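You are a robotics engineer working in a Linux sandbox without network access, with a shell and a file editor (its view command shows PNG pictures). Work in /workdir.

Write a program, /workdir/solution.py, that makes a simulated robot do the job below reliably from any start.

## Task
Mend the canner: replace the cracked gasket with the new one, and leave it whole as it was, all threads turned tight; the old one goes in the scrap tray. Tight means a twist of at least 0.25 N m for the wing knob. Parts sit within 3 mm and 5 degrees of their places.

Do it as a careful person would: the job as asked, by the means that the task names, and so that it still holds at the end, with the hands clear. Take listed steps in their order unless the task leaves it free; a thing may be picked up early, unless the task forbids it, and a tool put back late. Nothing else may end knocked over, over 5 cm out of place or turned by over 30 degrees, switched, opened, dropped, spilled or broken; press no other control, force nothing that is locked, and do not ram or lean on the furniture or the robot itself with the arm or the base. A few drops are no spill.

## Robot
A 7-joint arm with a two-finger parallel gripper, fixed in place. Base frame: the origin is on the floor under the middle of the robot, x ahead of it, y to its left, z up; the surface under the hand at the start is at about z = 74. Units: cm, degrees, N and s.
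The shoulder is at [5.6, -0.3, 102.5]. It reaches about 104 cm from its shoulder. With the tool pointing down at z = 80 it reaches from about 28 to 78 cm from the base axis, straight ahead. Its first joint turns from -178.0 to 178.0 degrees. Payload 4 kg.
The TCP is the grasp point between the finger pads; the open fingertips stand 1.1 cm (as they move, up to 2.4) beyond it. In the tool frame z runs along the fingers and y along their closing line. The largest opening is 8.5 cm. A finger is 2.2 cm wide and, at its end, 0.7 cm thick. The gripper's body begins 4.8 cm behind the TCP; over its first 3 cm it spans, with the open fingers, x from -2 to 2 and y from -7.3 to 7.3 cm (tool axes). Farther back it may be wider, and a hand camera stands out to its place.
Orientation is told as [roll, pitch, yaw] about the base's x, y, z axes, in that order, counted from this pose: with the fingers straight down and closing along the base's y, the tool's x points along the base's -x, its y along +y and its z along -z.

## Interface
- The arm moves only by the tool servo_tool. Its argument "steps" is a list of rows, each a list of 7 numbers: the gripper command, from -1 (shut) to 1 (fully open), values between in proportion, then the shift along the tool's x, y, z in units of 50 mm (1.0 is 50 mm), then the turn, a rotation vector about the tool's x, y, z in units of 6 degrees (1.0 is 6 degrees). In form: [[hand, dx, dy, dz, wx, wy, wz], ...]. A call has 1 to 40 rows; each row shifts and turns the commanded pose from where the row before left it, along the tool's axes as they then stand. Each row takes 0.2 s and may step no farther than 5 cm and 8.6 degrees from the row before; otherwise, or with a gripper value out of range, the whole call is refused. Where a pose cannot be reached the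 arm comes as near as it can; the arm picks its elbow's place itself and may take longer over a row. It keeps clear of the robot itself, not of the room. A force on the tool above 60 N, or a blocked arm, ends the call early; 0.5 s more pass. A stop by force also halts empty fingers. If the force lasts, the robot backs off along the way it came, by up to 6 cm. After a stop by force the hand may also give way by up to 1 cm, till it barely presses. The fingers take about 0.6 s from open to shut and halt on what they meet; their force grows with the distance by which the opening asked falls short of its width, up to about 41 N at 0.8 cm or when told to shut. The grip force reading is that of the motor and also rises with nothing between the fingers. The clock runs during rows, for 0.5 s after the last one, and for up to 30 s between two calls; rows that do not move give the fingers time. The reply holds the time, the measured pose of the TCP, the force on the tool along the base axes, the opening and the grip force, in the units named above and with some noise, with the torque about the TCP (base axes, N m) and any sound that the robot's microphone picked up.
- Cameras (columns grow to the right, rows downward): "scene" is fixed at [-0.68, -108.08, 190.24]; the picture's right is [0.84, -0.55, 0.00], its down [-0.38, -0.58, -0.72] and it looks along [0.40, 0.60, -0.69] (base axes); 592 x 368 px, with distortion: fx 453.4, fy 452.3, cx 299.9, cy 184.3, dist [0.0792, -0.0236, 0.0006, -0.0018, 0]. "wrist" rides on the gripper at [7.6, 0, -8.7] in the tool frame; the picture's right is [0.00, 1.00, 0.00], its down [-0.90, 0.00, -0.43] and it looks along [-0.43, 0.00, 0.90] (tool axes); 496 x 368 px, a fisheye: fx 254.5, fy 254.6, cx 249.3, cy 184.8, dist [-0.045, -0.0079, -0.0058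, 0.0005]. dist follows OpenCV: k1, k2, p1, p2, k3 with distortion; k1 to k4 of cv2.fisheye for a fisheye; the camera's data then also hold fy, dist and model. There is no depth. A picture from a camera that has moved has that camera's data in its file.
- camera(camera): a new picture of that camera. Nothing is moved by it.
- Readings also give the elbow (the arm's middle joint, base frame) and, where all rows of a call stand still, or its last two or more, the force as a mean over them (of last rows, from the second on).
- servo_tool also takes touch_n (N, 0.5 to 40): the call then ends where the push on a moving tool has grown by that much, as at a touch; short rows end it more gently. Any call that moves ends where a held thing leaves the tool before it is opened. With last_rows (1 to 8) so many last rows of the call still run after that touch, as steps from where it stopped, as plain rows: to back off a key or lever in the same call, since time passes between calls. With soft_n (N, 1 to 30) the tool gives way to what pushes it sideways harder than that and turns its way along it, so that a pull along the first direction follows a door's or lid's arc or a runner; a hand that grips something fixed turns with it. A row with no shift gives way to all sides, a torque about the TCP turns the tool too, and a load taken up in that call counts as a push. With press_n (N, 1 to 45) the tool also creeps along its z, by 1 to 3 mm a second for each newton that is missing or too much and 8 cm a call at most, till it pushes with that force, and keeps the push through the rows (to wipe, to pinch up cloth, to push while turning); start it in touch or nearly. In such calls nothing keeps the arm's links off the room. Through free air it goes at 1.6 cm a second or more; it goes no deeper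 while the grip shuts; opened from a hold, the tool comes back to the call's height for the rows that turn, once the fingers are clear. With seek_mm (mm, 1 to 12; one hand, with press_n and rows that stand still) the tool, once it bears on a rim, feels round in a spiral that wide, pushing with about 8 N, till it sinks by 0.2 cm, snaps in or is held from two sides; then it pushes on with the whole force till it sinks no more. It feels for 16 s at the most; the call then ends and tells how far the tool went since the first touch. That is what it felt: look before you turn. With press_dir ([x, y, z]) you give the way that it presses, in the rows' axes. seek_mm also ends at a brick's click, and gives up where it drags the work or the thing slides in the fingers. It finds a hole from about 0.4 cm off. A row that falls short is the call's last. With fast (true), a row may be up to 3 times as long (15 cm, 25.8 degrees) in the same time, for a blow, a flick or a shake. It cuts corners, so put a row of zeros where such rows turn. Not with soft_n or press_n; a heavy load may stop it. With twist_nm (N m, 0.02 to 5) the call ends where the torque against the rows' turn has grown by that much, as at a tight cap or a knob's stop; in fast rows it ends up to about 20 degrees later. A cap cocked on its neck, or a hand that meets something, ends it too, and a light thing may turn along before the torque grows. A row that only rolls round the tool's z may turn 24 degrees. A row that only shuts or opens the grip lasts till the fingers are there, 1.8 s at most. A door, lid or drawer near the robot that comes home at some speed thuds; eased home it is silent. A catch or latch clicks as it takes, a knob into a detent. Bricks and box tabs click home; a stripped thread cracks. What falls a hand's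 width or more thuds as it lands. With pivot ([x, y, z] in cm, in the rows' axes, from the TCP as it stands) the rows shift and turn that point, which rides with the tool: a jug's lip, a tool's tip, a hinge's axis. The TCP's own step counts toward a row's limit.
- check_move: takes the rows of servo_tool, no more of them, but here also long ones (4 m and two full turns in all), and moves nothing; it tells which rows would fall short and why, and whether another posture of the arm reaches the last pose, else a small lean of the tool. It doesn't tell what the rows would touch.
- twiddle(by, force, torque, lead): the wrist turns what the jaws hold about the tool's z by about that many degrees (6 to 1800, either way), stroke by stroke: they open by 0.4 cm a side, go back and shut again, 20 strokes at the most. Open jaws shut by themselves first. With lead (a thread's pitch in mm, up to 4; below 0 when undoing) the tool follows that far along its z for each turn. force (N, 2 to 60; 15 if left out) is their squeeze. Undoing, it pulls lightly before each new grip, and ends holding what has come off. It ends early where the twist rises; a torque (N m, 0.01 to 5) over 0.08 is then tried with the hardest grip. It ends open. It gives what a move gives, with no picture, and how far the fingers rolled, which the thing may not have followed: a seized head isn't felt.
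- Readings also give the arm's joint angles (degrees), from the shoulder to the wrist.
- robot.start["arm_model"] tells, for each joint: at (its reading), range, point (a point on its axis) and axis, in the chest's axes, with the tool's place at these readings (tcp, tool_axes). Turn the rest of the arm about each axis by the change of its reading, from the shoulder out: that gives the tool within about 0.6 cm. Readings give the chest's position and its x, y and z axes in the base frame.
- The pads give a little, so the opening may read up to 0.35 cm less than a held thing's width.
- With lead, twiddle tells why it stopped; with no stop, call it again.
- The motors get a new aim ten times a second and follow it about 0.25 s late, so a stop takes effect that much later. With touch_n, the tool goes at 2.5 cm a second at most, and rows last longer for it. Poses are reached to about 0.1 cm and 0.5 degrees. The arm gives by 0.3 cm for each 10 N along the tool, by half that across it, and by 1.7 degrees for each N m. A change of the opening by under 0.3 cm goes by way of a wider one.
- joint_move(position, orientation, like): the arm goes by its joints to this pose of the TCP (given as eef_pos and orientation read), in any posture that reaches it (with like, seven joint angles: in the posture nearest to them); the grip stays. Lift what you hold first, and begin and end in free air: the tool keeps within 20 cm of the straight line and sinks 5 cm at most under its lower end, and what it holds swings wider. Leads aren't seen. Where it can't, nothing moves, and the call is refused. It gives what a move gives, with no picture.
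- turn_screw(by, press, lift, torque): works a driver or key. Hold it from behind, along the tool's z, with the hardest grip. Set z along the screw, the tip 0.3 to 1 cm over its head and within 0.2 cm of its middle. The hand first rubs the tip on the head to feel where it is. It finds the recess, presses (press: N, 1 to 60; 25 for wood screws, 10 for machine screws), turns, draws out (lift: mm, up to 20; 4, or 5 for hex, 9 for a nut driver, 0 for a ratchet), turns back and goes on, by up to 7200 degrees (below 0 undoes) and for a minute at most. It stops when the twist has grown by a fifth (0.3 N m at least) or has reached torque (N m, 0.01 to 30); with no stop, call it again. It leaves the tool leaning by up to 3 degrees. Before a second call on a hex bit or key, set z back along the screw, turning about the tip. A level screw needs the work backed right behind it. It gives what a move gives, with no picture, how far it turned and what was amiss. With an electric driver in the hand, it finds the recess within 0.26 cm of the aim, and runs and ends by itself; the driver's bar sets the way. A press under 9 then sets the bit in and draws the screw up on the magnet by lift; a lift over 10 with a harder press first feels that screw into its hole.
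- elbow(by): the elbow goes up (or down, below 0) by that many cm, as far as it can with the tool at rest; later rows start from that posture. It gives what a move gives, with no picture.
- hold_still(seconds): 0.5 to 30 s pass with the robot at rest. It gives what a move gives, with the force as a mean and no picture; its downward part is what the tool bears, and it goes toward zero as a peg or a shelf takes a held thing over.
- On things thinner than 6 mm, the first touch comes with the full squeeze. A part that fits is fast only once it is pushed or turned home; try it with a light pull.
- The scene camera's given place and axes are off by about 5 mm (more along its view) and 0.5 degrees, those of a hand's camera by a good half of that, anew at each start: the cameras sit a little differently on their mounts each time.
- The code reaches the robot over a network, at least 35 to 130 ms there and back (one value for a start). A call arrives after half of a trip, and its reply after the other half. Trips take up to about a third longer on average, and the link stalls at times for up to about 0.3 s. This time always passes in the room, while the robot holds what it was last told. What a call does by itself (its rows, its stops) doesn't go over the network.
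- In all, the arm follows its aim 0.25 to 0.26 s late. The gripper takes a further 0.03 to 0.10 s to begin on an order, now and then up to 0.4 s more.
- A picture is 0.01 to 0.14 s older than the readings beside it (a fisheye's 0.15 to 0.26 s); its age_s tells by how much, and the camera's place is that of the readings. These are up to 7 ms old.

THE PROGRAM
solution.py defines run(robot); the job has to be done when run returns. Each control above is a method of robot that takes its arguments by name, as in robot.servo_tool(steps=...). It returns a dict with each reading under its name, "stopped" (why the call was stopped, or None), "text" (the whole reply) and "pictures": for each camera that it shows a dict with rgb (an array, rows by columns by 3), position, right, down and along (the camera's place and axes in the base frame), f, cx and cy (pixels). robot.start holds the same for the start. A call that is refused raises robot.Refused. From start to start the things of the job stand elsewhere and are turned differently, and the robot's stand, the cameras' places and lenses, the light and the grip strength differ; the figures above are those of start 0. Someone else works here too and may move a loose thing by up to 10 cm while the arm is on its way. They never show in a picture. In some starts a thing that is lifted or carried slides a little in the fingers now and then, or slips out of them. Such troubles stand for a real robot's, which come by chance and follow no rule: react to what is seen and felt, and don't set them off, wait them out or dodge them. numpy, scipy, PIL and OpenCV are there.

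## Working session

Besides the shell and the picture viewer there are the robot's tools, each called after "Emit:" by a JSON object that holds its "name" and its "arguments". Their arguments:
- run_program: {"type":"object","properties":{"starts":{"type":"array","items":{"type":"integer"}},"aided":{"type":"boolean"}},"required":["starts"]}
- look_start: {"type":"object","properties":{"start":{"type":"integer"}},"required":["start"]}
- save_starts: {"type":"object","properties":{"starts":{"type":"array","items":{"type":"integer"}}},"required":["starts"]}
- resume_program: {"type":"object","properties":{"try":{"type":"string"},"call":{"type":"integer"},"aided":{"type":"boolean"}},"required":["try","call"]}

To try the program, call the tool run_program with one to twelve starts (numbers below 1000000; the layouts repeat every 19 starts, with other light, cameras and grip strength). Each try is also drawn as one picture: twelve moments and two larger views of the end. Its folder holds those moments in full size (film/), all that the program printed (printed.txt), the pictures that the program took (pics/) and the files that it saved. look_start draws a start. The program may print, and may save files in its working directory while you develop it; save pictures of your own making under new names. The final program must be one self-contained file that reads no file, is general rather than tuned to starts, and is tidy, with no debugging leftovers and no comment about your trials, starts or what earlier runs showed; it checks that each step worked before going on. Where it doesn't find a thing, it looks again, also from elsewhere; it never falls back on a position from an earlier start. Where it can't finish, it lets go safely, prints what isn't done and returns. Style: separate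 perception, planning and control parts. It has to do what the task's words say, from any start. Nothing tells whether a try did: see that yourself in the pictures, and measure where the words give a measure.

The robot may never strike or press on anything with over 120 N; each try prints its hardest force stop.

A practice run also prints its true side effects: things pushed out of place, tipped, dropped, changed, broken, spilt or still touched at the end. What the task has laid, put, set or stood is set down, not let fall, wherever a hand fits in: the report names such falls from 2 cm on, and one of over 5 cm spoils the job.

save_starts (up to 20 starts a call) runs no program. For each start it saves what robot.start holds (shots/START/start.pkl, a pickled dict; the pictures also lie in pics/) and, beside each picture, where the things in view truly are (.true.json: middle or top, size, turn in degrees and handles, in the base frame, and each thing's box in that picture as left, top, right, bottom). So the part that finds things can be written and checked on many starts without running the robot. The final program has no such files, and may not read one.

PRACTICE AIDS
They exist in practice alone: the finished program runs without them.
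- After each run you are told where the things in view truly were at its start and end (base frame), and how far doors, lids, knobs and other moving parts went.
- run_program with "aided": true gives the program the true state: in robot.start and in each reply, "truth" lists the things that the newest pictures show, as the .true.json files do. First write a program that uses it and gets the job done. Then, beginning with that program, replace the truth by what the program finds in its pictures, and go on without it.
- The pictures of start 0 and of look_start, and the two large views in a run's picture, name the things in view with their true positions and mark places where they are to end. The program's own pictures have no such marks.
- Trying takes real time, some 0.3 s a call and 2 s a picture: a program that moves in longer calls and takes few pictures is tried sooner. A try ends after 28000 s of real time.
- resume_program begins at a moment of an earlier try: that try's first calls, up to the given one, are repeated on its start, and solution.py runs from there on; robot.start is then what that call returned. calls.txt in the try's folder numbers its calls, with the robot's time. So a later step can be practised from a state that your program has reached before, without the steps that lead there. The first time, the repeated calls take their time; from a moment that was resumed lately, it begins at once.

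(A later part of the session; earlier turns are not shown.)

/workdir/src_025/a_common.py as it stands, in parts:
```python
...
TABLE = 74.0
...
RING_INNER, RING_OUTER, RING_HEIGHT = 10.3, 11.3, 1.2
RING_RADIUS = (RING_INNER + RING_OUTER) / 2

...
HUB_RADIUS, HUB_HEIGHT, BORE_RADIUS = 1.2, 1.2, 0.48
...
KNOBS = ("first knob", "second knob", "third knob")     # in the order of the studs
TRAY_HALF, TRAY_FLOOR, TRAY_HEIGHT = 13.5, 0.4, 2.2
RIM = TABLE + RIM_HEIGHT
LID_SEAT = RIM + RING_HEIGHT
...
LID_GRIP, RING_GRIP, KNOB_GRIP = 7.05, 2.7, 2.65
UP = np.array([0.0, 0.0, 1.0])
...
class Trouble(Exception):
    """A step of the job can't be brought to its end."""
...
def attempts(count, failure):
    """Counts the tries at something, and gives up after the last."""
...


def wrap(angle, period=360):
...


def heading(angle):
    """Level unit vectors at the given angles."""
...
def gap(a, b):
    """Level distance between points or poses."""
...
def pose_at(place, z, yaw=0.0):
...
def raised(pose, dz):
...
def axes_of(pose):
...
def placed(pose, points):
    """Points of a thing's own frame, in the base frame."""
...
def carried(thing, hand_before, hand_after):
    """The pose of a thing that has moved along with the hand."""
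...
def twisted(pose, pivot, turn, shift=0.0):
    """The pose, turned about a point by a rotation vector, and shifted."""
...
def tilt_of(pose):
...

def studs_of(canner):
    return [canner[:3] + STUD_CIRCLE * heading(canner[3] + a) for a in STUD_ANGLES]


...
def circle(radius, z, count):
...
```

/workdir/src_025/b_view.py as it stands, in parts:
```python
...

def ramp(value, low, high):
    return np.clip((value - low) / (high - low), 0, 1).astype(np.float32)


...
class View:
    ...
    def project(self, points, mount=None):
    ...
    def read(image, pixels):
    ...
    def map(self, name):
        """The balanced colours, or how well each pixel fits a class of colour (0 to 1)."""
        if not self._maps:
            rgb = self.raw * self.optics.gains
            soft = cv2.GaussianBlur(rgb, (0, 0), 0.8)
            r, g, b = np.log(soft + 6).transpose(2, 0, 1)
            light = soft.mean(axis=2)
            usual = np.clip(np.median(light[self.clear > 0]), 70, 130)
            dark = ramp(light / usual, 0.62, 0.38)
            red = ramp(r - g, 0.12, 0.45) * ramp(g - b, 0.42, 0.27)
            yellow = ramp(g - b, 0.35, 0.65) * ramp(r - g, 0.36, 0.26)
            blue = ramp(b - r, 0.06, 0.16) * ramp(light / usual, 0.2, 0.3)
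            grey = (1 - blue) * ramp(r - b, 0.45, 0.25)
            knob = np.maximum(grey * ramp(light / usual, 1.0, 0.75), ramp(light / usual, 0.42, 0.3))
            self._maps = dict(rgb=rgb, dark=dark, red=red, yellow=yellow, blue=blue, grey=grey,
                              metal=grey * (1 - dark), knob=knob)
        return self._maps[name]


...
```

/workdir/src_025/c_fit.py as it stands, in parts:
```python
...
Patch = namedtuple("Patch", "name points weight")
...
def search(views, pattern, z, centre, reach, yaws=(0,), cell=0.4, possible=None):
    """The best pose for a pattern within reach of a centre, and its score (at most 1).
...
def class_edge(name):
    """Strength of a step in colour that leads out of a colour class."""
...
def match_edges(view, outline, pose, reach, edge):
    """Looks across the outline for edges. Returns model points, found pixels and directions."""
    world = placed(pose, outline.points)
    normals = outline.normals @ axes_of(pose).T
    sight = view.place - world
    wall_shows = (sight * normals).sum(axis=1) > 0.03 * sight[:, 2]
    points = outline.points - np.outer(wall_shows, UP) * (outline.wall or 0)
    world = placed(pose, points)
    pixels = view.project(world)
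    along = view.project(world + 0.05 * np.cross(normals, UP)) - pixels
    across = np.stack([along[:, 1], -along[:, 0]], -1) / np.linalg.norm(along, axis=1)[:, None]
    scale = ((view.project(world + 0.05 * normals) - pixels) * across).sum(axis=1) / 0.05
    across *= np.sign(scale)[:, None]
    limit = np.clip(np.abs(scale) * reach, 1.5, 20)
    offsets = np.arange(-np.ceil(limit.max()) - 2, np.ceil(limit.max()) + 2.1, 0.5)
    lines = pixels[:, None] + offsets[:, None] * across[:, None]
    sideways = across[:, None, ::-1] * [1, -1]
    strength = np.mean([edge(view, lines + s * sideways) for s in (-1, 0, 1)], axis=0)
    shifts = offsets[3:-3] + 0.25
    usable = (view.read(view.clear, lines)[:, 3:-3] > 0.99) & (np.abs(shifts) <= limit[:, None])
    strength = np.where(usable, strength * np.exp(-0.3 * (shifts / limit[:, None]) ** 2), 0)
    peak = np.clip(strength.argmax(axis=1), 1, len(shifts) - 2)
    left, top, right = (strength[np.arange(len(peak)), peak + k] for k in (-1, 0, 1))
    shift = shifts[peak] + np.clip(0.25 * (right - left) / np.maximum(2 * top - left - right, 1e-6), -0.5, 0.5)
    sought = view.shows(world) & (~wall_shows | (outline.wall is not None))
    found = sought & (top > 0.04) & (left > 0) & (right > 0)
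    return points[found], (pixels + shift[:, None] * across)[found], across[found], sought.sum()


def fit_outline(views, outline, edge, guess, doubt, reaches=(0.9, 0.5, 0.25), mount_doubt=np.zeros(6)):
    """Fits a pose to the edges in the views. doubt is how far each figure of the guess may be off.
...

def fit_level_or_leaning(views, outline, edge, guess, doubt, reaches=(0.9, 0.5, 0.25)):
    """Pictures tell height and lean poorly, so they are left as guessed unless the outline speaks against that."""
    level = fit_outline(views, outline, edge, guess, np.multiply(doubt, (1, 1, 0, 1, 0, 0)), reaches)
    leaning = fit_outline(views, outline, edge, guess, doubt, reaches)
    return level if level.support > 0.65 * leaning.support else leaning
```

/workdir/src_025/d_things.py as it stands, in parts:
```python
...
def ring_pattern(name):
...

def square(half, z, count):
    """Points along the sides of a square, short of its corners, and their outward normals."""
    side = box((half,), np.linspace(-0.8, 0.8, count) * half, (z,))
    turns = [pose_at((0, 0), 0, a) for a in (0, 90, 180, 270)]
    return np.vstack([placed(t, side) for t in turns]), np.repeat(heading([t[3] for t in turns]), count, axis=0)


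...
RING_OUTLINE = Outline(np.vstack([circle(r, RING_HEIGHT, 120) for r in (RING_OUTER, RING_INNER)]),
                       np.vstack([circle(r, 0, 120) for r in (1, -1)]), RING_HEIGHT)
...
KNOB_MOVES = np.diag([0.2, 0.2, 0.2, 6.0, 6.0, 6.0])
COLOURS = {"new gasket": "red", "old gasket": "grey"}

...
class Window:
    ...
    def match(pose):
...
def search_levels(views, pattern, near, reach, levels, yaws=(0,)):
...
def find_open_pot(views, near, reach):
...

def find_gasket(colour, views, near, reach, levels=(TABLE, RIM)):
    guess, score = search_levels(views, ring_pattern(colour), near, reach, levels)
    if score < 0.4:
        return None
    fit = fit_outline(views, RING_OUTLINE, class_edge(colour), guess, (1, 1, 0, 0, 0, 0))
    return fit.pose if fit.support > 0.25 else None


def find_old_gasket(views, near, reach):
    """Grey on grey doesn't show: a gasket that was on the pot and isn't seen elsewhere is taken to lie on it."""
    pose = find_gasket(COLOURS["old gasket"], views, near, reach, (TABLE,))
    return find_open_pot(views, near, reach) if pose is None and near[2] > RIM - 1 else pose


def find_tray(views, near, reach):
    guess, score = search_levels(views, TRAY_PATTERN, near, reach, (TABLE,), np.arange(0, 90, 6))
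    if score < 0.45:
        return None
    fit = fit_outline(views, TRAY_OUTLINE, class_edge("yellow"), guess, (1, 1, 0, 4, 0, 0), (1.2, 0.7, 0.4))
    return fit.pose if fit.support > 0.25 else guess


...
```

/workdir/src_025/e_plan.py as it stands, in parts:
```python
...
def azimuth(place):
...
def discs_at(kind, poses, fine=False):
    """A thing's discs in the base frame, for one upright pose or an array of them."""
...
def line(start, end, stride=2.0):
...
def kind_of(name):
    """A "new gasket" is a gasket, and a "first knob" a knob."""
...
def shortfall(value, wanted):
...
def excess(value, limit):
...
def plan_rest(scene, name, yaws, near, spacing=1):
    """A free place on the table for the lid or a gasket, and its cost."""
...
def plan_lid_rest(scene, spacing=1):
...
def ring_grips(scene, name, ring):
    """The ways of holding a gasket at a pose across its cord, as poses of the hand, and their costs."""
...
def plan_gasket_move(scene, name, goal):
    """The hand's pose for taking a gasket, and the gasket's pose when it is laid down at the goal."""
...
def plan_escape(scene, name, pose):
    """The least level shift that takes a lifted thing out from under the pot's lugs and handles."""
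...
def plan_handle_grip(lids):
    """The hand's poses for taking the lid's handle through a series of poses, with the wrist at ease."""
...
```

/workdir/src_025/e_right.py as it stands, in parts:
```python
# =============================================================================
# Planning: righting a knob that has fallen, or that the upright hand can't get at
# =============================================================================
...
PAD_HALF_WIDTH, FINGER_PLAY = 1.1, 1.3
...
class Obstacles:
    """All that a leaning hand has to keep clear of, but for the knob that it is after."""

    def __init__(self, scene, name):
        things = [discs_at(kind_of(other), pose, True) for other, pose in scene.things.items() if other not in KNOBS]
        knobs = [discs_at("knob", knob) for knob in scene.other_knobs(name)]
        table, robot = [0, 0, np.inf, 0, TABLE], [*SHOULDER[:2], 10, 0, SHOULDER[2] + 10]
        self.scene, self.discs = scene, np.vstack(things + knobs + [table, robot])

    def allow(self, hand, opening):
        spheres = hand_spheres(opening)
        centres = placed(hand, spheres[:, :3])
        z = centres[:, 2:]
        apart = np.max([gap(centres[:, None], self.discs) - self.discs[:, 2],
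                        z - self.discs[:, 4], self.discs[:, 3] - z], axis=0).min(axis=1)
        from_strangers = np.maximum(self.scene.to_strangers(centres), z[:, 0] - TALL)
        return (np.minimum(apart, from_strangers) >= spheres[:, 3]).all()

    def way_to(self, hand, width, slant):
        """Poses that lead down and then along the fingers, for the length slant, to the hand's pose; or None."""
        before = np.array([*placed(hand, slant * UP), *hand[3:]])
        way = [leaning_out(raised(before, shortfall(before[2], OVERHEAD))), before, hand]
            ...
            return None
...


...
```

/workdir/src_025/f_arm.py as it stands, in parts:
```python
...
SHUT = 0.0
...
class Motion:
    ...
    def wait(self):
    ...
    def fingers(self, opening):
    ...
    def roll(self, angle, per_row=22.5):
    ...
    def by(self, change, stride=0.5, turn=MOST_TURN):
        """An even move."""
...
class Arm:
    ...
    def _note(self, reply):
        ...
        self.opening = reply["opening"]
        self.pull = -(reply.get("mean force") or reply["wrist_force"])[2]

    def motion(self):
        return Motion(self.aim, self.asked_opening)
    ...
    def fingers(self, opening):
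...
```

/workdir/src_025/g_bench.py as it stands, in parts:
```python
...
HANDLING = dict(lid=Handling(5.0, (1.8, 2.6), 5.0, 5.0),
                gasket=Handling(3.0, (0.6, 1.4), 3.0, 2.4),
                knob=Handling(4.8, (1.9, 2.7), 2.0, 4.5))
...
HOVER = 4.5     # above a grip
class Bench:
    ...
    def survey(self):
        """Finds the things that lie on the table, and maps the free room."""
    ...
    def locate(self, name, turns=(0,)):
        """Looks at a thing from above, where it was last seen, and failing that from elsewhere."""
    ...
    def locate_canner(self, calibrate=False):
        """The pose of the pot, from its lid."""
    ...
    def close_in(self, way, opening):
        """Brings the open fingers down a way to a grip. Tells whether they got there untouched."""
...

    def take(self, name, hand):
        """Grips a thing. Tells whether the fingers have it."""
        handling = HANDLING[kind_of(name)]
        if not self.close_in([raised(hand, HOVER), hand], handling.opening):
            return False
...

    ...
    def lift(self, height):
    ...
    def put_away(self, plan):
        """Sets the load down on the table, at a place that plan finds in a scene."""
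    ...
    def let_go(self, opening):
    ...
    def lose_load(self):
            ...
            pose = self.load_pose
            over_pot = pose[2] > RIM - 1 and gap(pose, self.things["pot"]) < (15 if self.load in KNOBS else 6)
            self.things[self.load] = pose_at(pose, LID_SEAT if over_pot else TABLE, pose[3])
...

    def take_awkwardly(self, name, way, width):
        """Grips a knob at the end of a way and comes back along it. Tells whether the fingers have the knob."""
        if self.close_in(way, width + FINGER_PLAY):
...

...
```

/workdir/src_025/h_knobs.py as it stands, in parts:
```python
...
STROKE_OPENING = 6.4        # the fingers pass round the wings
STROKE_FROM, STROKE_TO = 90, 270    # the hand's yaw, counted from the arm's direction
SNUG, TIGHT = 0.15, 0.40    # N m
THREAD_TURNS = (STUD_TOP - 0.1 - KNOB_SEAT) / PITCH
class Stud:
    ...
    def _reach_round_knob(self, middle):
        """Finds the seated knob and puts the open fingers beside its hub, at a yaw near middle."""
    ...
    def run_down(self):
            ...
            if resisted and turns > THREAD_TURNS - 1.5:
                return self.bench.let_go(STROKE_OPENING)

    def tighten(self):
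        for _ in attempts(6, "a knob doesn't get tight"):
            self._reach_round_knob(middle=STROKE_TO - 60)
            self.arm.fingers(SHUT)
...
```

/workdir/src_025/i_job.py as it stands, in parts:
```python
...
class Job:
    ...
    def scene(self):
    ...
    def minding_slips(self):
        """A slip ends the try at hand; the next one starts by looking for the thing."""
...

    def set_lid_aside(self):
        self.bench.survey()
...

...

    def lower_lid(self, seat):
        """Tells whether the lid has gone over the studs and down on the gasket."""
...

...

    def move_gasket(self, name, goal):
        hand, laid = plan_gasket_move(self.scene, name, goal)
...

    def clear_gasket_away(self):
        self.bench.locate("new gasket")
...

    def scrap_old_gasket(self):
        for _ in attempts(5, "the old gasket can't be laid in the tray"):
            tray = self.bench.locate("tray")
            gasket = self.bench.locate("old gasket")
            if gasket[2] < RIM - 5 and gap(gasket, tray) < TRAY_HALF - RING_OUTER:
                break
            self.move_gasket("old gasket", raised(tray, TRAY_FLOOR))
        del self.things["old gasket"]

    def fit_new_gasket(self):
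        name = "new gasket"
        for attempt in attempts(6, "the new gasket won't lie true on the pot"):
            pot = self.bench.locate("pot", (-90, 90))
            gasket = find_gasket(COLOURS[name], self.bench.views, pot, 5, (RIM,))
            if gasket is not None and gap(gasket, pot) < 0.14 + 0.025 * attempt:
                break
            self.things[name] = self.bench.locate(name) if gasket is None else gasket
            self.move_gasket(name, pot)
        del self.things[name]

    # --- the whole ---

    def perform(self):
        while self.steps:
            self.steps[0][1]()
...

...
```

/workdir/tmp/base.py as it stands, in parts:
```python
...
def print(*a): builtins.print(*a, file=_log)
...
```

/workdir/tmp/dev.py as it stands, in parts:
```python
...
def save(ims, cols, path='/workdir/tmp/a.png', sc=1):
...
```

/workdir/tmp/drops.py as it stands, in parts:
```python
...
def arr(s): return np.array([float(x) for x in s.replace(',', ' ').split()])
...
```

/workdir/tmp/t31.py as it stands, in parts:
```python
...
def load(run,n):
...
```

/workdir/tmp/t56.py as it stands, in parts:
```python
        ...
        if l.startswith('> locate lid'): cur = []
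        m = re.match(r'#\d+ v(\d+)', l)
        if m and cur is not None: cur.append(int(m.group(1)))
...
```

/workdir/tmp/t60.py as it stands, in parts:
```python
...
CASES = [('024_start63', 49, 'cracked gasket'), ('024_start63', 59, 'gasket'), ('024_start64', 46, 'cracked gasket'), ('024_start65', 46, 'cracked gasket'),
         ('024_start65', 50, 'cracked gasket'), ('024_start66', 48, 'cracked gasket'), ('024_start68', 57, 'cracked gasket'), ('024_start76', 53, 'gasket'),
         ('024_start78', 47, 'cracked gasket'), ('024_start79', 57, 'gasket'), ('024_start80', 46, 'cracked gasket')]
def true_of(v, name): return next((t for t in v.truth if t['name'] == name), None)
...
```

View /workdir/tmp/a.png

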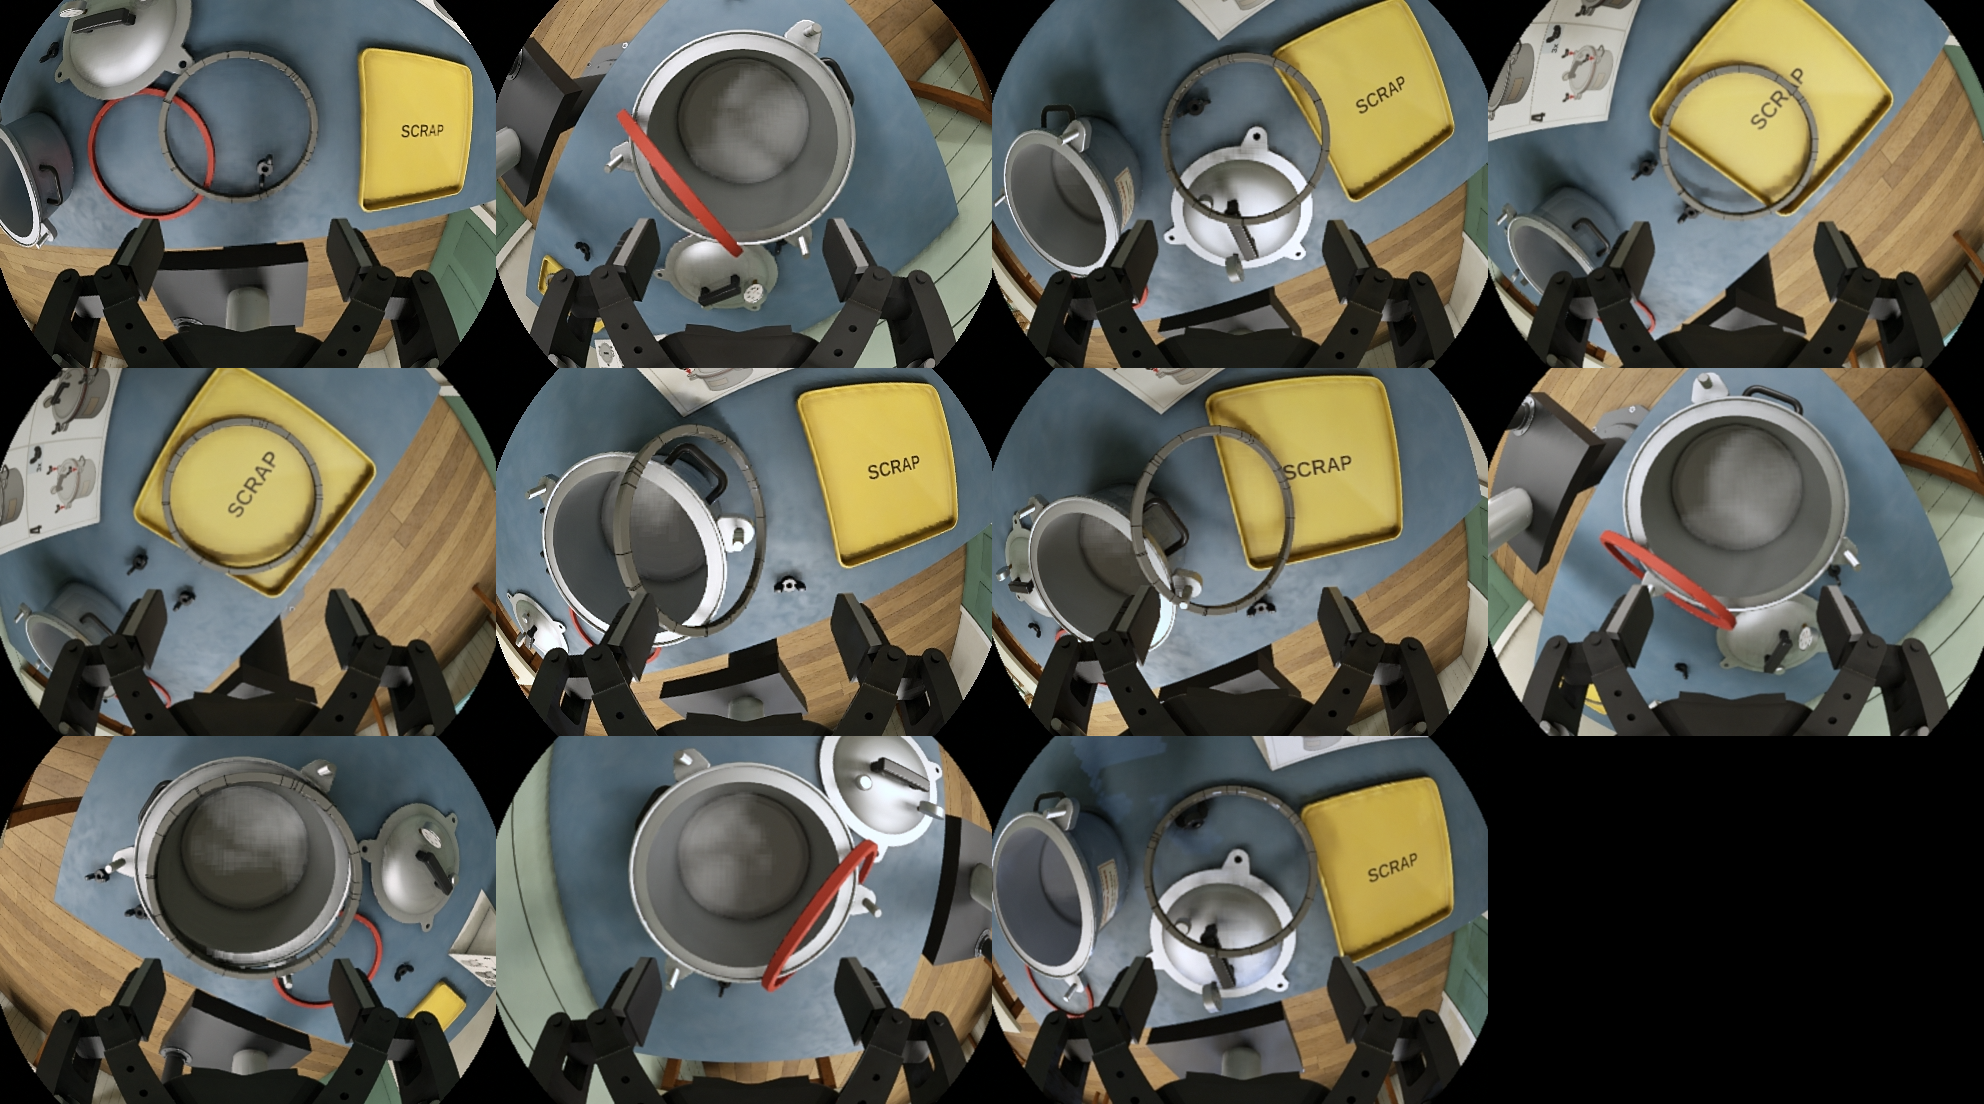

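```bash
cd /workdir && python3 - <<'E'
import re
def sub(path, a, b):
    s = open(path).read(); assert s.count(a) == 1, (path, a, s.count(a)); open(path, 'w').write(s.replace(a, b))
sub('src/b_view.py', '''            self._maps = dict(rgb=rgb, dark=dark, red=red, yellow=yellow, blue=blue, grey=grey,
                              metal=grey * (1 - dark), knob=knob)
''', '''            shade = ramp(cv2.morphologyEx(light, cv2.MORPH_BLACKHAT, BAND_WIDTH) / (light + 20), 0.15, 0.4)
            band = np.maximum(cv2.morphologyEx(grey, cv2.MORPH_TOPHAT, BAND_WIDTH), grey * shade)
            self._maps = dict(rgb=rgb, dark=dark, red=red, yellow=yellow, blue=blue, grey=grey,
                              metal=grey * (1 - dark), knob=knob, band=band)
''')
sub('src/b_view.py', '''def ramp(value, low, high):''', '''BAND_WIDTH = np.ones((27, 27), np.uint8)    # what is grey and narrower than this counts as a band


def ramp(value, low, high):''')
sub('src/c_fit.py', "np.cross(normals, UP))", "np.cross(normals, axes_of(pose)[:, 2]))")
sub('src/c_fit.py', "\n\n\n\ndef fit_level_or_leaning", "\n\n\ndef fit_level_or_leaning")
sub('src/d_things.py', '''def square(half, z, count):''', '''def leaning_ring(tilt):
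    """The pose of a gasket that leans about the x axis, with its low edge at the height 0."""
    return np.array([0, 0, RING_OUTER * np.sin(np.radians(tilt)), 0, tilt, 0])


def leaning_ring_pattern(name, tilt):
    side = placed(leaning_ring(tilt), RING_RADIUS * heading(np.arange(-85, 90, 10)) + RING_HEIGHT / 2 * UP)
    return [Patch(name, np.array([point, point * [-1, 1, 1]]), 1.0) for point in side]


def square(half, z, count):''')
sub('src/d_things.py', '''def find_gasket(colour, views, near, reach, levels=(TABLE, RIM)):
    guess, score = search_levels(views, ring_pattern(colour), near, reach, levels)
    if score < 0.4:
        return None
    fit = fit_outline(views, RING_OUTLINE, class_edge(colour), guess, (1, 1, 0, 0, 0, 0))
    return fit.pose if fit.support > 0.25 else None
''', '''def find_level_gasket(colour, views, near, reach, levels):
    guess, score = search_levels(views, ring_pattern(colour), near, reach, levels)
    if score < 0.4:
        return None
    fit = fit_outline(views, RING_OUTLINE, class_edge(colour), guess, (1, 1, 0, 0, 0, 0))
    return fit.pose if fit.support > 0.25 else None


def find_leaning_gasket(colour, views, near, reach):
    """A gasket that has its low edge on the table and rests against something."""
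    guesses = []
    for tilt in range(5, 76, 7):
        place, score = search(views, leaning_ring_pattern(colour, tilt), TABLE, near, reach, range(0, 360, 10), 0.6)
        guesses.append((score, carried(leaning_ring(tilt), np.zeros(6), place)))
    fits = [fit_outline(views, RING_OUTLINE, class_edge(colour), guess, (1, 1, 0.5, 0, 5, 5), (1.2, 0.9, 0.5, 0.25))
            for score, guess in sorted(guesses, key=lambda found: -found[0])[:3] if score > 0]
    return max(fits, key=lambda fit: fit.support, default=None)
''')
sub('src/d_things.py', 'pose = find_gasket(COLOURS["old gasket"]', 'pose = find_level_gasket(COLOURS["old gasket"]')
E
cat > tmp/t61.py <<'E'
from t60 import *
ims = []
for run, n, name in CASES:
    k = n + 1 if name != 'gasket' else n + 2
    v = load(run, k); t = true_of(v, name); colour = 'red' if name == 'gasket' else 'band'
    near = pose_at(v.hand, TABLE); t0 = time.time()
    f = find_leaning_gasket(colour, [v], near, 14); dt = time.time() - t0
    out = []
    for c in {colour, colour.replace('band', 'grey')}:
        guess, score = search_levels([v], ring_pattern(c), near, 14, (TABLE, RIM))
        out.append((c, round(float(score), 2), round(fit_outline([v], RING_OUTLINE, class_edge(c), guess, (1, 1, 0, 0, 0, 0)).support, 2)))
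    print(run, k, t['centre'], t['tilt'], '->', f and (placed(f.pose, 0.6 * UP), round(tilt_of(f.pose), 1), round(f.support, 2), f.spread), 'level', out, f'{dt:.1f}s')
    im = np.dstack([v.map(colour) * 255 * v.clear] * 3)
    if f:
        for p in v.project(placed(f.pose, circle(RING_RADIUS, 0.6, 60))): cv2.circle(im, tuple(int(x) for x in p), 2, (0, 255, 0), -1)
    ims.append(im)
save(ims, 4, sc=0.7)
E
cd tmp && python3 t61.py
```

```text
024_start63 50 [43.2, -2.6, 75.7] 6 -> (array([43.25, -2.52, 75.69]), np.float64(5.3), np.float64(0.92), array([0.02, 0.03, 0.06, 0.  , 0.6 , 0.55])) level [('band', 0.95, np.float64(0.61)), ('grey', 0.94, np.float64(0.6))] 0.7s
024_start63 61 [42.4, 29.5, 84.2] 63 -> (array([42.42, 29.53, 84.04]), np.float64(63.0), np.float64(0.6), array([0.02, 0.02, 0.05, 0.  , 0.13, 0.15])) level [('red', 0.2, np.float64(0.09))] 0.7s
024_start64 47 [53.7, -25.3, 78.9] 23 -> (array([ 53.74, -25.33,  78.94]), np.float64(23.9), np.float64(0.9), array([0.04, 0.03, 0.06, 0.  , 0.63, 0.61])) level [('band', 0.31, np.float64(0.21)), ('grey', 0.34, np.float64(0.26))] 0.7s
024_start65 47 [38.8, -43.0, 76.3] 7 -> (array([ 38.71, -42.99,  76.24]), np.float64(7.6), np.float64(0.96), array([0.03, 0.04, 0.06, 0.  , 0.85, 0.82])) level [('band', 0.44, np.float64(0.41)), ('grey', 0.44, np.float64(0.41))] 0.7s
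024_start65 51 [39.0, -49.5, 75.9] 5 -> (array([ 38.89, -49.45,  75.9 ]), np.float64(5.3), np.float64(0.94), array([0.05, 0.05, 0.06, 0.  , 1.07, 1.02])) level [('band', 0.53, np.float64(0.36)), ('grey', 0.53, np.float64(0.36))] 0.7s
024_start66 49 [54.0, -18.9, 84.0] 60 -> (array([ 54.03, -18.94,  83.9 ]), np.float64(59.8), np.float64(0.83), array([0.02, 0.03, 0.05, 0.  , 0.24, 0.24])) level [('band', 0.36, np.float64(0.26)), ('grey', 0.32, np.float64(0.32))] 0.7s
024_start68 58 [49.6, -29.1, 82.1] 41 -> (array([ 49.64, -29.08,  82.06]), np.float64(40.1), np.float64(0.81), array([0.02, 0.03, 0.05, 0.  , 0.31, 0.34])) level [('band', 0.42, np.float64(0.36)), ('grey', 0.38, np.float64(0.31))] 0.6s
024_start76 55 [40.5, 16.2, 82.6] 47 -> (array([40.51, 16.41, 82.58]), np.float64(47.2), np.float64(0.92), array([0.02, 0.02, 0.05, 0.  , 0.24, 0.25])) level [('red', 0.47, np.float64(0.27))] 0.6s
024_start78 48 [49.7, 27.3, 88.4] 2 -> (array([42.48, 17.68, 80.29]), np.float64(32.6), np.float64(0.4), array([0.06, 0.05, 0.11, 0.  , 0.26, 0.26])) level [('band', 0.51, np.float64(0.31)), ('grey', 0.31, np.float64(0.33))] 0.6s
024_start79 59 [49.9, 4.7, 83.5] 55 -> (array([49.88,  4.61, 83.6 ]), np.float64(54.8), np.float64(0.95), array([0.01, 0.02, 0.04, 0.  , 0.17, 0.15])) level [('red', 0.35, np.float64(0.15))] 0.6s
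024_start80 47 [49.7, -13.8, 78.3] 20 -> (array([ 49.8 , -13.53,  78.48]), np.float64(22.5), np.float64(0.83), array([0.06, 0.05, 0.05, 0.  , 0.96, 0.92])) level [('band', 0.33, np.float64(0.24)), ('grey', 0.37, np.float64(0.22))] 0.6s
```

View /workdir/tmp/a.png

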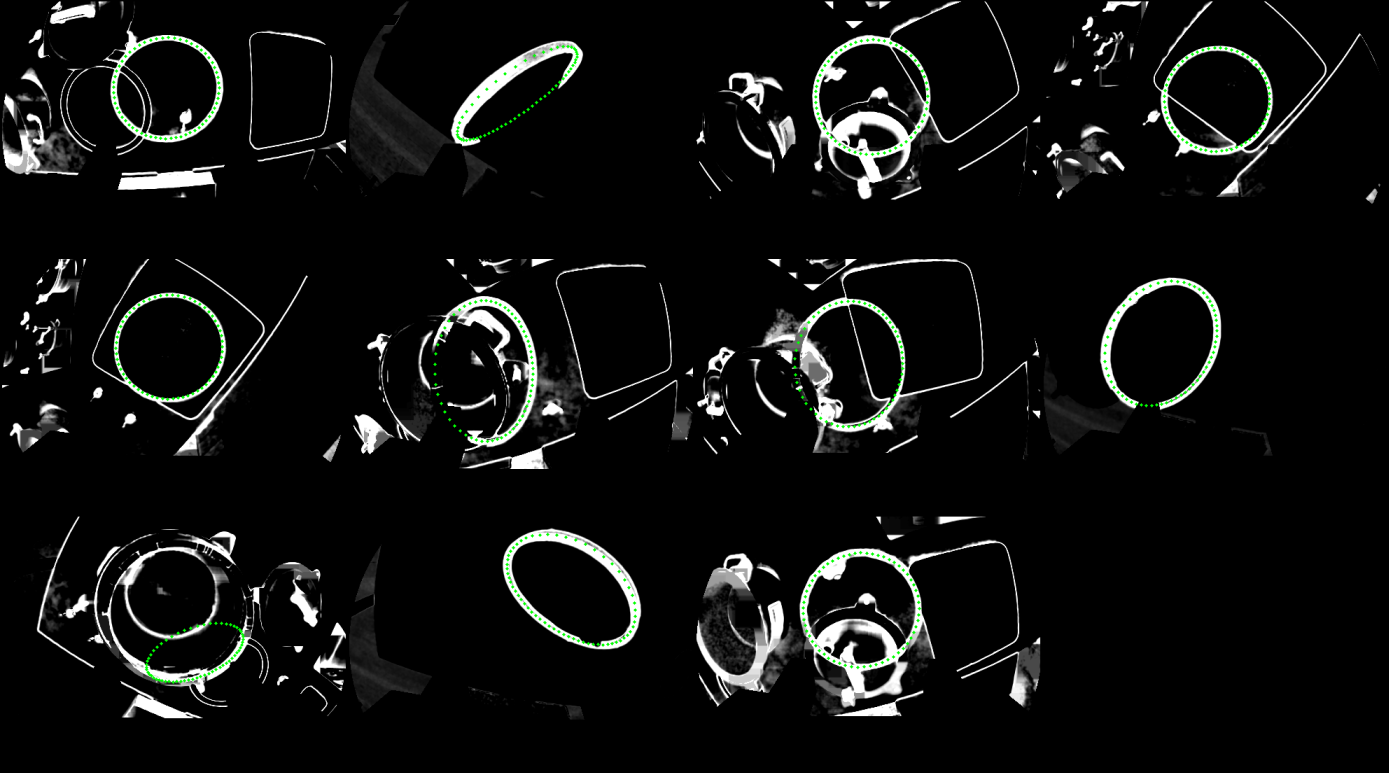

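```bash
cd /workdir && cat > tmp/ed.py <<'E'
def sub(path, a, b):
    path = '/workdir/src/' + path
    s = open(path).read(); assert s.count(a) == 1, (path, a, s.count(a)); open(path, 'w').write(s.replace(a, b))
def between(path, a, b, new):
    path = '/workdir/src/' + path
    s = open(path).read(); i = s.index(a); j = s.index(b, i); open(path, 'w').write(s[:i] + new + s[j:])
E
PYTHONPATH=tmp python3 - <<'E'
from ed import *
sub('d_things.py', '"old gasket": "grey"}', '"old gasket": "band"}')
between('d_things.py', 'def find_level_gasket', 'def find_tray', '''def find_level_gasket(colour, views, near, reach, levels, support=0.45):
    guess, score = search_levels(views, ring_pattern(colour), near, reach, levels)
    if score < 0.4:
        return None
    fit = fit_outline(views, RING_OUTLINE, class_edge(colour), guess, (1, 1, 0, 0, 0, 0))
    return fit.pose if fit.support > support else None


def find_leaning_gasket(colour, views, near, reach):
    """A gasket that has its low edge on the table and rests against something."""
    guesses = []
    for tilt in range(5, 76, 7):
        place, score = search(views, leaning_ring_pattern(colour, tilt), TABLE, near, reach, range(0, 360, 10), 0.6)
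        guesses.append((score, carried(leaning_ring(tilt), np.zeros(6), place)))
    fits = [fit_outline(views, RING_OUTLINE, class_edge(colour), guess, (1, 1, 0.5, 0, 5, 5), (1.2, 0.9, 0.5, 0.25))
            for score, guess in sorted(guesses, key=lambda found: -found[0])[:3] if score > 0]
    best = max(fits, key=lambda fit: fit.support, default=None)
    return best.pose if fits and best.support > 0.55 and tilt_of(best.pose) > 3 else None


def find_gasket(colour, views, near, reach, levels=(TABLE, RIM)):
    level = partial(find_level_gasket, levels=levels)
    for find in (partial(level, support=0.68), find_leaning_gasket, level):
        pose = find(colour, views, near, reach)
        if pose is not None:
            return pose
    return None


def find_old_gasket(views, near, reach):
    """Grey on grey doesn't show: a gasket that was on the pot and isn't seen elsewhere is taken to lie on it."""
    on_pot = lies_on_pot(near)
    pose = find_gasket(COLOURS["old gasket"], views, near, max(reach, 14) if on_pot else reach, (TABLE,))
    return find_open_pot(views, near, reach) if pose is None and on_pot else pose


''')
sub('a_common.py', '''def studs_of(canner):''', '''def lies_on_pot(pose):
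    return pose[2] > RIM - 1.5


def studs_of(canner):''')

sub('e_right.py', '# Planning: righting a knob that has fallen, or that the upright hand can\'t get at',
    '# Planning: things that have fallen, or that the upright hand can\'t get at')
sub('e_right.py', '''but for the knob that it is after."""''', '''but for the thing that it is after."""''')
sub('e_right.py', '''        things = [discs_at(kind_of(other), pose, True) for other, pose in scene.things.items() if other not in KNOBS]
''', '''        things = [discs_at(kind_of(other), pose, True)
                  for other, pose in scene.things.items() if other not in (name, *KNOBS)]
''')
open('/workdir/src/e_right.py', 'a').write('''

def plan_leaning_gasket_move(scene, name, goal):
    """The hand's way to a grip at a leaning gasket, and the gasket's pose when it is laid down at the goal.

    The hand leans with the gasket, but for a pitch about its closing line.
    """
    ring, obstacles = scene.things[name], Obstacles(scene, name)
    level = pose_at(ring, ring[2], ring[3])
    takes, (puts, put_cost) = ring_grips(scene, name, level)[0], ring_grips(scene, name, goal)
    options = []
    for index, pitch in itertools.product(range(len(takes)), (0, 15, -15, 30, -30)):
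        hand = carried(takes[index], level, ring)
        hand = twisted(hand, placed(hand, (RING_HEIGHT / 2 - RING_GRIP) * UP), pitch * axes_of(hand)[:, 1])
        put = index % 2 + 2 * put_cost[index % 2::2].argmin()
        wrist = abs(hand[3] - azimuth(hand) - 180)
        cost = 0.1 * excess(tilt_of(hand), 20) + 0.05 * abs(pitch) + 0.01 * wrist + 0.3 * shortfall(hand[2], TABLE + 7)
        if wrist < 125 and tilt_of(hand) < 50:
            options.append((cost + put_cost[put], hand, puts[put, 3] - takes[index, 3]))
    for _, hand, turn in sorted(options, key=lambda option: option[0]):
        way = obstacles.way_to(hand, RING_WIDTH + FINGER_PLAY, 4.5)
        if way is not None:
            return way, pose_at(goal, goal[2], ring[3] + turn)
    raise Trouble(f"the hand can't get at the {name}")
''')
sub('a_common.py', "RING_RADIUS = (RING_INNER + RING_OUTER) / 2", "RING_RADIUS, RING_WIDTH = (RING_INNER + RING_OUTER) / 2, RING_OUTER - RING_INNER")

sub('f_arm.py', '''        self.pull = -(reply.get("mean force") or reply["wrist_force"])[2]
''', '''        self.pull = -(reply.get("mean force") or reply["wrist_force"])[2]
        self.twist = reply["ft_torque"][2]
''')
sub('g_bench.py', '''    def take(self, name, hand):
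        """Grips a thing. Tells whether the fingers have it."""
        handling = HANDLING[kind_of(name)]
        if not self.close_in([raised(hand, HOVER), hand], handling.opening):''', '''    def take(self, name, hand, play=0.0):
        """Grips a thing, with the fingers opened wider by play. Tells whether they have it."""
        handling = HANDLING[kind_of(name)]
        if not self.close_in([raised(hand, HOVER), hand], handling.opening + play):''')
sub('g_bench.py', '''"""Grips a knob at the end of a way and comes back along it. Tells whether the fingers have the knob."""''',
    '''"""Grips a thing at the end of a way and comes back along it. Tells whether the fingers have the thing."""''')
sub('g_bench.py', "over_pot = pose[2] > RIM - 1 and gap(", "over_pot = lies_on_pot(pose) and gap(")

sub('h_knobs.py', "SNUG, TIGHT = 0.15, 0.40    # N m", "SNUG, TIGHT, PROOF = 0.15, 0.40, 0.32   # N m: for running down, for tightening and for checking")
between('h_knobs.py', '    def tighten(self):', '            self.bench.let_go(STROKE_OPENING)\n            if tight', '''    def _withstands(self, twist):
        """Loads the knob in the fingers little by little. Tells whether the twist is read before the stroke ends."""
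        for _ in range(16):
            self.arm.run(self.arm.motion().roll(-1.5).wait().wait())
            if self.arm.twist > twist:
                return True
        return False

    def tighten(self):
        for _ in attempts(7, "a knob doesn't get tight"):
            self._reach_round_knob(middle=STROKE_TO - 50)
            self.arm.fingers(SHUT)
            gripped = self.arm.opening > HUB_RADIUS
            tight = gripped and self.arm.run(self.arm.motion().roll(-80, 4.0), twist_nm=TIGHT) and self._withstands(PROOF)
''')
sub('h_knobs.py', "middle=STROKE_TO - 50", "middle=STROKE_TO - 60")

between('i_job.py', '    def set_lid_aside(self):', '    def lower_lid', '''    def lift_lid_off(self):
        """Sees to it that the lid rests on the table."""
        for _ in attempts(5, "the lid can't be set aside"):
            lid = self.things["lid"]
            if lid[2] < RIM - 5:
                return
            rest = plan_lid_rest(self.scene)[0]
            if rest is None:
                raise Trouble("there is no room for the lid")
            with self.minding_slips():
                if self.bench.take("lid", plan_handle_grip([lid, rest])[0]):
                    self.bench.lift(3.0)
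                    self.bench.put_away(lambda scene: plan_lid_rest(scene)[0])
            self.bench.locate("lid")

    def set_lid_aside(self):
        self.bench.survey()
        self.bench.locate_canner()
        self.lift_lid_off()
        self.things["old gasket"] = self.bench.locate("pot", (-90, 90))

    def fit_lid(self):
        for _ in attempts(5, "the lid won't go over the studs"):
            pot = self.bench.locate("pot", (-90, 90))
            lid = self.bench.locate("lid")
            seat = pose_at(pot, LID_SEAT, lid[3] + wrap(pot[3] - lid[3]))
            with self.minding_slips():
                if self.bench.take("lid", plan_handle_grip([lid, seat])[0]):
                    self.bench.lift(2.0)
                    if self.lower_lid(seat):
                        self.bench.let_go(HANDLING["lid"].release)
                        self.things["lid"] = seat
                        return
                    self.bench.put_away(lambda scene: plan_rest(scene, "lid", (lid[3],), lid)[0])
            self.bench.locate("lid")
            self.lift_lid_off()
            self.fit_new_gasket()

''')
between('i_job.py', '    def move_gasket(self', '    def clear_gasket_away', '''    def take_gasket(self, name, goal):
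        """Lifts a gasket clear. Returns the pose in which to lay it at the goal, or None if the fingers have missed."""
        bench, gasket = self.bench, self.things[name]
        if tilt_of(gasket) > 0:
            way, laid = plan_leaning_gasket_move(self.scene, name, goal)
            return laid if bench.take_awkwardly(name, way, RING_WIDTH) else None
        hand, laid = plan_gasket_move(self.scene, name, goal)
        if not bench.take(name, hand, play=3.0 if lies_on_pot(gasket) else 0.0):
            return None
        if lies_on_pot(gasket):
            bench.lift(1.5)
        else:
            bench.lift(3.6)
            self.arm.run(self.arm.motion().by(plan_escape(self.scene, name, bench.load_pose), stride=1.5))
        return laid

    def move_gasket(self, name, goal):
        """Tells whether the gasket has been set down at the goal."""
        with self.minding_slips():
            laid = self.take_gasket(name, goal)
            if laid is not None:
                if self.bench.put(laid):
                    return True
                held = self.bench.load_pose
                self.bench.put_away(lambda scene: plan_rest(scene, name, (held[3],), held)[0])
        return False

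''')
between('i_job.py', '    def scrap_old_gasket(self):', '    # --- the whole ---', '''    def scrap_old_gasket(self):
        name, set_down = "old gasket", False
        for attempt in attempts(8, "the old gasket can't be laid in the tray"):
            tray = self.bench.locate("tray")
            gasket = self.bench.locate(name)
            in_tray = gasket[2] < TABLE + 1 and tilt_of(gasket) == 0 and gap(gasket, tray) < TRAY_HALF - RING_OUTER
            if in_tray and (set_down or attempt > 4):
                break
            set_down = self.move_gasket(name, raised(tray, TRAY_FLOOR))
        del self.things[name]

    def fit_new_gasket(self):
        name = "new gasket"
        self.things.setdefault(name, self.things["pot"])
        for attempt in attempts(8, "the new gasket won't lie true on the pot"):
            pot = self.bench.locate("pot", (-90, 90))
            gasket = find_level_gasket(COLOURS[name], self.bench.views, pot, 5, (RIM,))
            if gasket is not None and gap(gasket, pot) < 0.14 + 0.018 * attempt:
                break
            self.things[name] = self.bench.locate(name) if gasket is None else gasket
            self.move_gasket(name, pot)
        del self.things[name]

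''')
E
grep -n "RIM - 5\|RIM - 1" src/*.py | cut -c1-170
cat > tmp/t62.py <<'E'
# the normal flow's views of the old gasket, with the band class
from t60 import *
import re
for f in sorted(glob.glob('/workdir/runs/025_*/log.txt')) + sorted(glob.glob('/workdir/runs/023_*/log.txt'))[:6]:
    run = f.split('/')[-2]; L = [l.strip() for l in open(f)]
    L = L[next(i for i, l in enumerate(L) if l.startswith('STEP put the old')):next(i for i, l in enumerate(L) if l.startswith('STEP lay the new'))]
    out = []
    for i, l in enumerate(L):
        if l.startswith('> locate old gasket'):
            n = int(next(re.match(r'#\d+ v(\d+)', x).group(1) for x in L[i:] if re.match(r'#\d+ v(\d+)', x)))
            r = next(x for x in L[i:] if x.startswith('< locate [')); was = arr(r[r.index('[') + 1:-1]); v = load(run, n)
            sup = []; fo = G['fit_outline']
            G['fit_outline'] = lambda *a, **k: (lambda r: (sup.append(round(float(r.support), 2)), r)[1])(fo(*a, **k))
            p = find_old_gasket([v], was, 2); G['fit_outline'] = fo
            out.append(f'{was[2]:.0f}:{None if p is None else (p - was)[[0, 1, 2, 4, 5]]} {sup}')
        m = re.match(r'= fit_outline \[v(\d+)\] Outline \[(.*?)\] \[0.5 0.5 0.2 0 2 2\] -> Fit\(\[(.*?)\] sup=(.*?)\)', l.replace('0.50', '0.5').replace('0.20', '0.2'))
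        if m:
            v = load(run, int(m.group(1))); e = arr(m.group(2))
            a, b = (fit_level_or_leaning([v], RING_OUTLINE, class_edge(c), e, (0.5, 0.5, 0.2, 0, 2, 2)) for c in ('grey', 'band'))
            out.append(f'held {(a.pose - b.pose)[[0, 1, 2, 4, 5]]} {a.support:.2f} {b.support:.2f}')
    print(run, *out, sep=' | ')
E
cd tmp && timeout 400 python3 t62.py
```

```text
src/a_common.py:148:    return pose[2] > RIM - 1.5
src/e_plan.py:290:                   for z in (pose[2], RIM - 1.5)], axis=0)
src/g_bench.py:56:        missing = ["lid", "new gasket", "tray"] if first else [n for n, p in self.things.items() if p[2] < RIM - 5]
src/g_bench.py:81:        flat = [discs_at(kind_of(name), pose)[:, :3] for name, pose in self.things.items() if pose[2] < RIM - 5]
src/i_job.py:144:            if lid[2] < RIM - 5:
025_start100 | 88:[ 0. -0.  0.  0.  0.] [0.32, 0.4, 0.2, 0.93] | held [0. 0. 0. 0. 0.] 0.88 0.88 | 74:[-0.  0.  0.  0.  0.] [0.78]
025_start101 | 88:[-0.  0.  0.  0.  0.] [0.3, 0.13, 0.41, 0.94] | held [0. 0. 0. 0. 0.] 0.68 0.68 | 74:[-0.  0.  0.  0.  0.] [0.81]
025_start102 | 88:[0. 0. 0. 0. 0.] [0.32, 0.22, 0.38, 0.86] | held [0. 0. 0. 0. 0.] 0.71 0.71 | 74:[0. 0. 0. 0. 0.] [0.88]
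025_start103 | 88:[-0. -0.  0.  0.  0.] [0.4, 0.25, 0.33, 0.29, 0.4, 0.93] | held [0. 0. 0. 0. 0.] 0.69 0.69 | 74:[-0. -0.  0.  0.  0.] [0.75]
025_start104 | 88:[ 0. -0.  0.  0.  0.] [0.29, 0.25, 0.38, 0.84] | held [0. 0. 0. 0. 0.] 0.91 0.91 | 74:[0. 0. 0. 0. 0.] [0.8]
025_start105 | 88:[-0. -0.  0.  0.  0.] [0.2, 0.37, 0.4, 0.74] | held [-0.  0.  0.  0.  0.] 0.62 0.68 | 74:[-0. -0.  0.  0.  0.] [0.88]
025_start106 | 88:[0. 0. 0. 0. 0.] [0.23, 0.09, 0.31, 0.95] | held [0. 0. 0. 0. 0.] 0.69 0.72 | 74:[-0.  0.  0.  0.  0.] [0.95]
025_start107 | 88:[-0. -0.  0.  0.  0.] [0.2, 0.35, 0.38, 0.84] | held [0. 0. 0. 0. 0.] 0.58 0.58 | 74:[-0. -0.  0.  0.  0.] [0.97]
025_start108 | 88:[ 0. -0.  0.  0.  0.] [0.15, 0.13, 0.4, 0.91] | held [0. 0. 0. 0. 0.] 0.91 0.91 | 74:[-0.  0.  0.  0.  0.] [0.84]
025_start109 | 88:[ 0. -0.  0.  0.  0.] [0.2, 0.39, 0.37, 0.79] | held [-0. -0.  0.  0.  0.] 0.70 0.74 | 74:[ 0. -0.  0.  0.  0.] [0.77]
025_start110 | 88:[ 0.01 -0.    0.    0.    0.  ] [0.4, 0.25, 0.16, 0.81] | held [0. 0. 0. 0. 0.] 0.53 0.53 | 74:[-0.  0.  0.  0.  0.] [0.82]
025_start111 | 88:[-0.  0.  0.  0.  0.] [0.31, 0.1, 0.37, 0.9] | held [-0. -0.  0.  0.  0.] 0.69 0.69 | 74:[ 0. -0.  0.  0.  0.] [0.79]
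023_start57 | 88:[ 0. -0.  0.  0.  0.] [0.18, 0.23, 0.22, 0.92] | held [-0. -0.  0.  0.  0.] 0.64 0.64 | 74:[ 0. -0.  0.  0.  0.] [0.82]
023_start58 | 88:[-0. -0.  0.  0.  0.] [0.28, 0.26, 0.18, 0.86] | held [0. 0. 0. 0. 0.] 0.60 0.62 | 74:[-0. -0.  0.  0.  0.] [0.96]
023_start59 | 88:[-0. -0.  0.  0.  0.] [0.28, 0.24, 0.15, 0.83] | held [0. 0. 0. 0. 0.] 0.78 0.78 | 74:[ 0. -0.  0.  0.  0.] [0.85]
023_start60 | 88:[ 0. -0.  0.  0.  0.] [0.19, 0.28, 0.16, 0.92] | held [-0.  0.  0.  0.  0.] 0.84 0.84 | 74:[-0.  0.  0.  0.  0.] [0.8]
023_start61 | 88:[-0. -0.  0.  0.  0.] [0.13, 0.38, 0.08, 0.86] | held [-0.03 -0.07 -0.04 -2.58  0.08] 0.79 0.52 | 74:[-0.  0.  0.  0.  0.] [0.79]
023_start69 | 88:[-0.  0.  0.  0.  0.] [0.21, 0.09, 0.42, 0.82] | held [0. 0. 0. 0. 0.] 0.62 0.62 | 74:[0. 0. 0. 0. 0.] [0.81]
```

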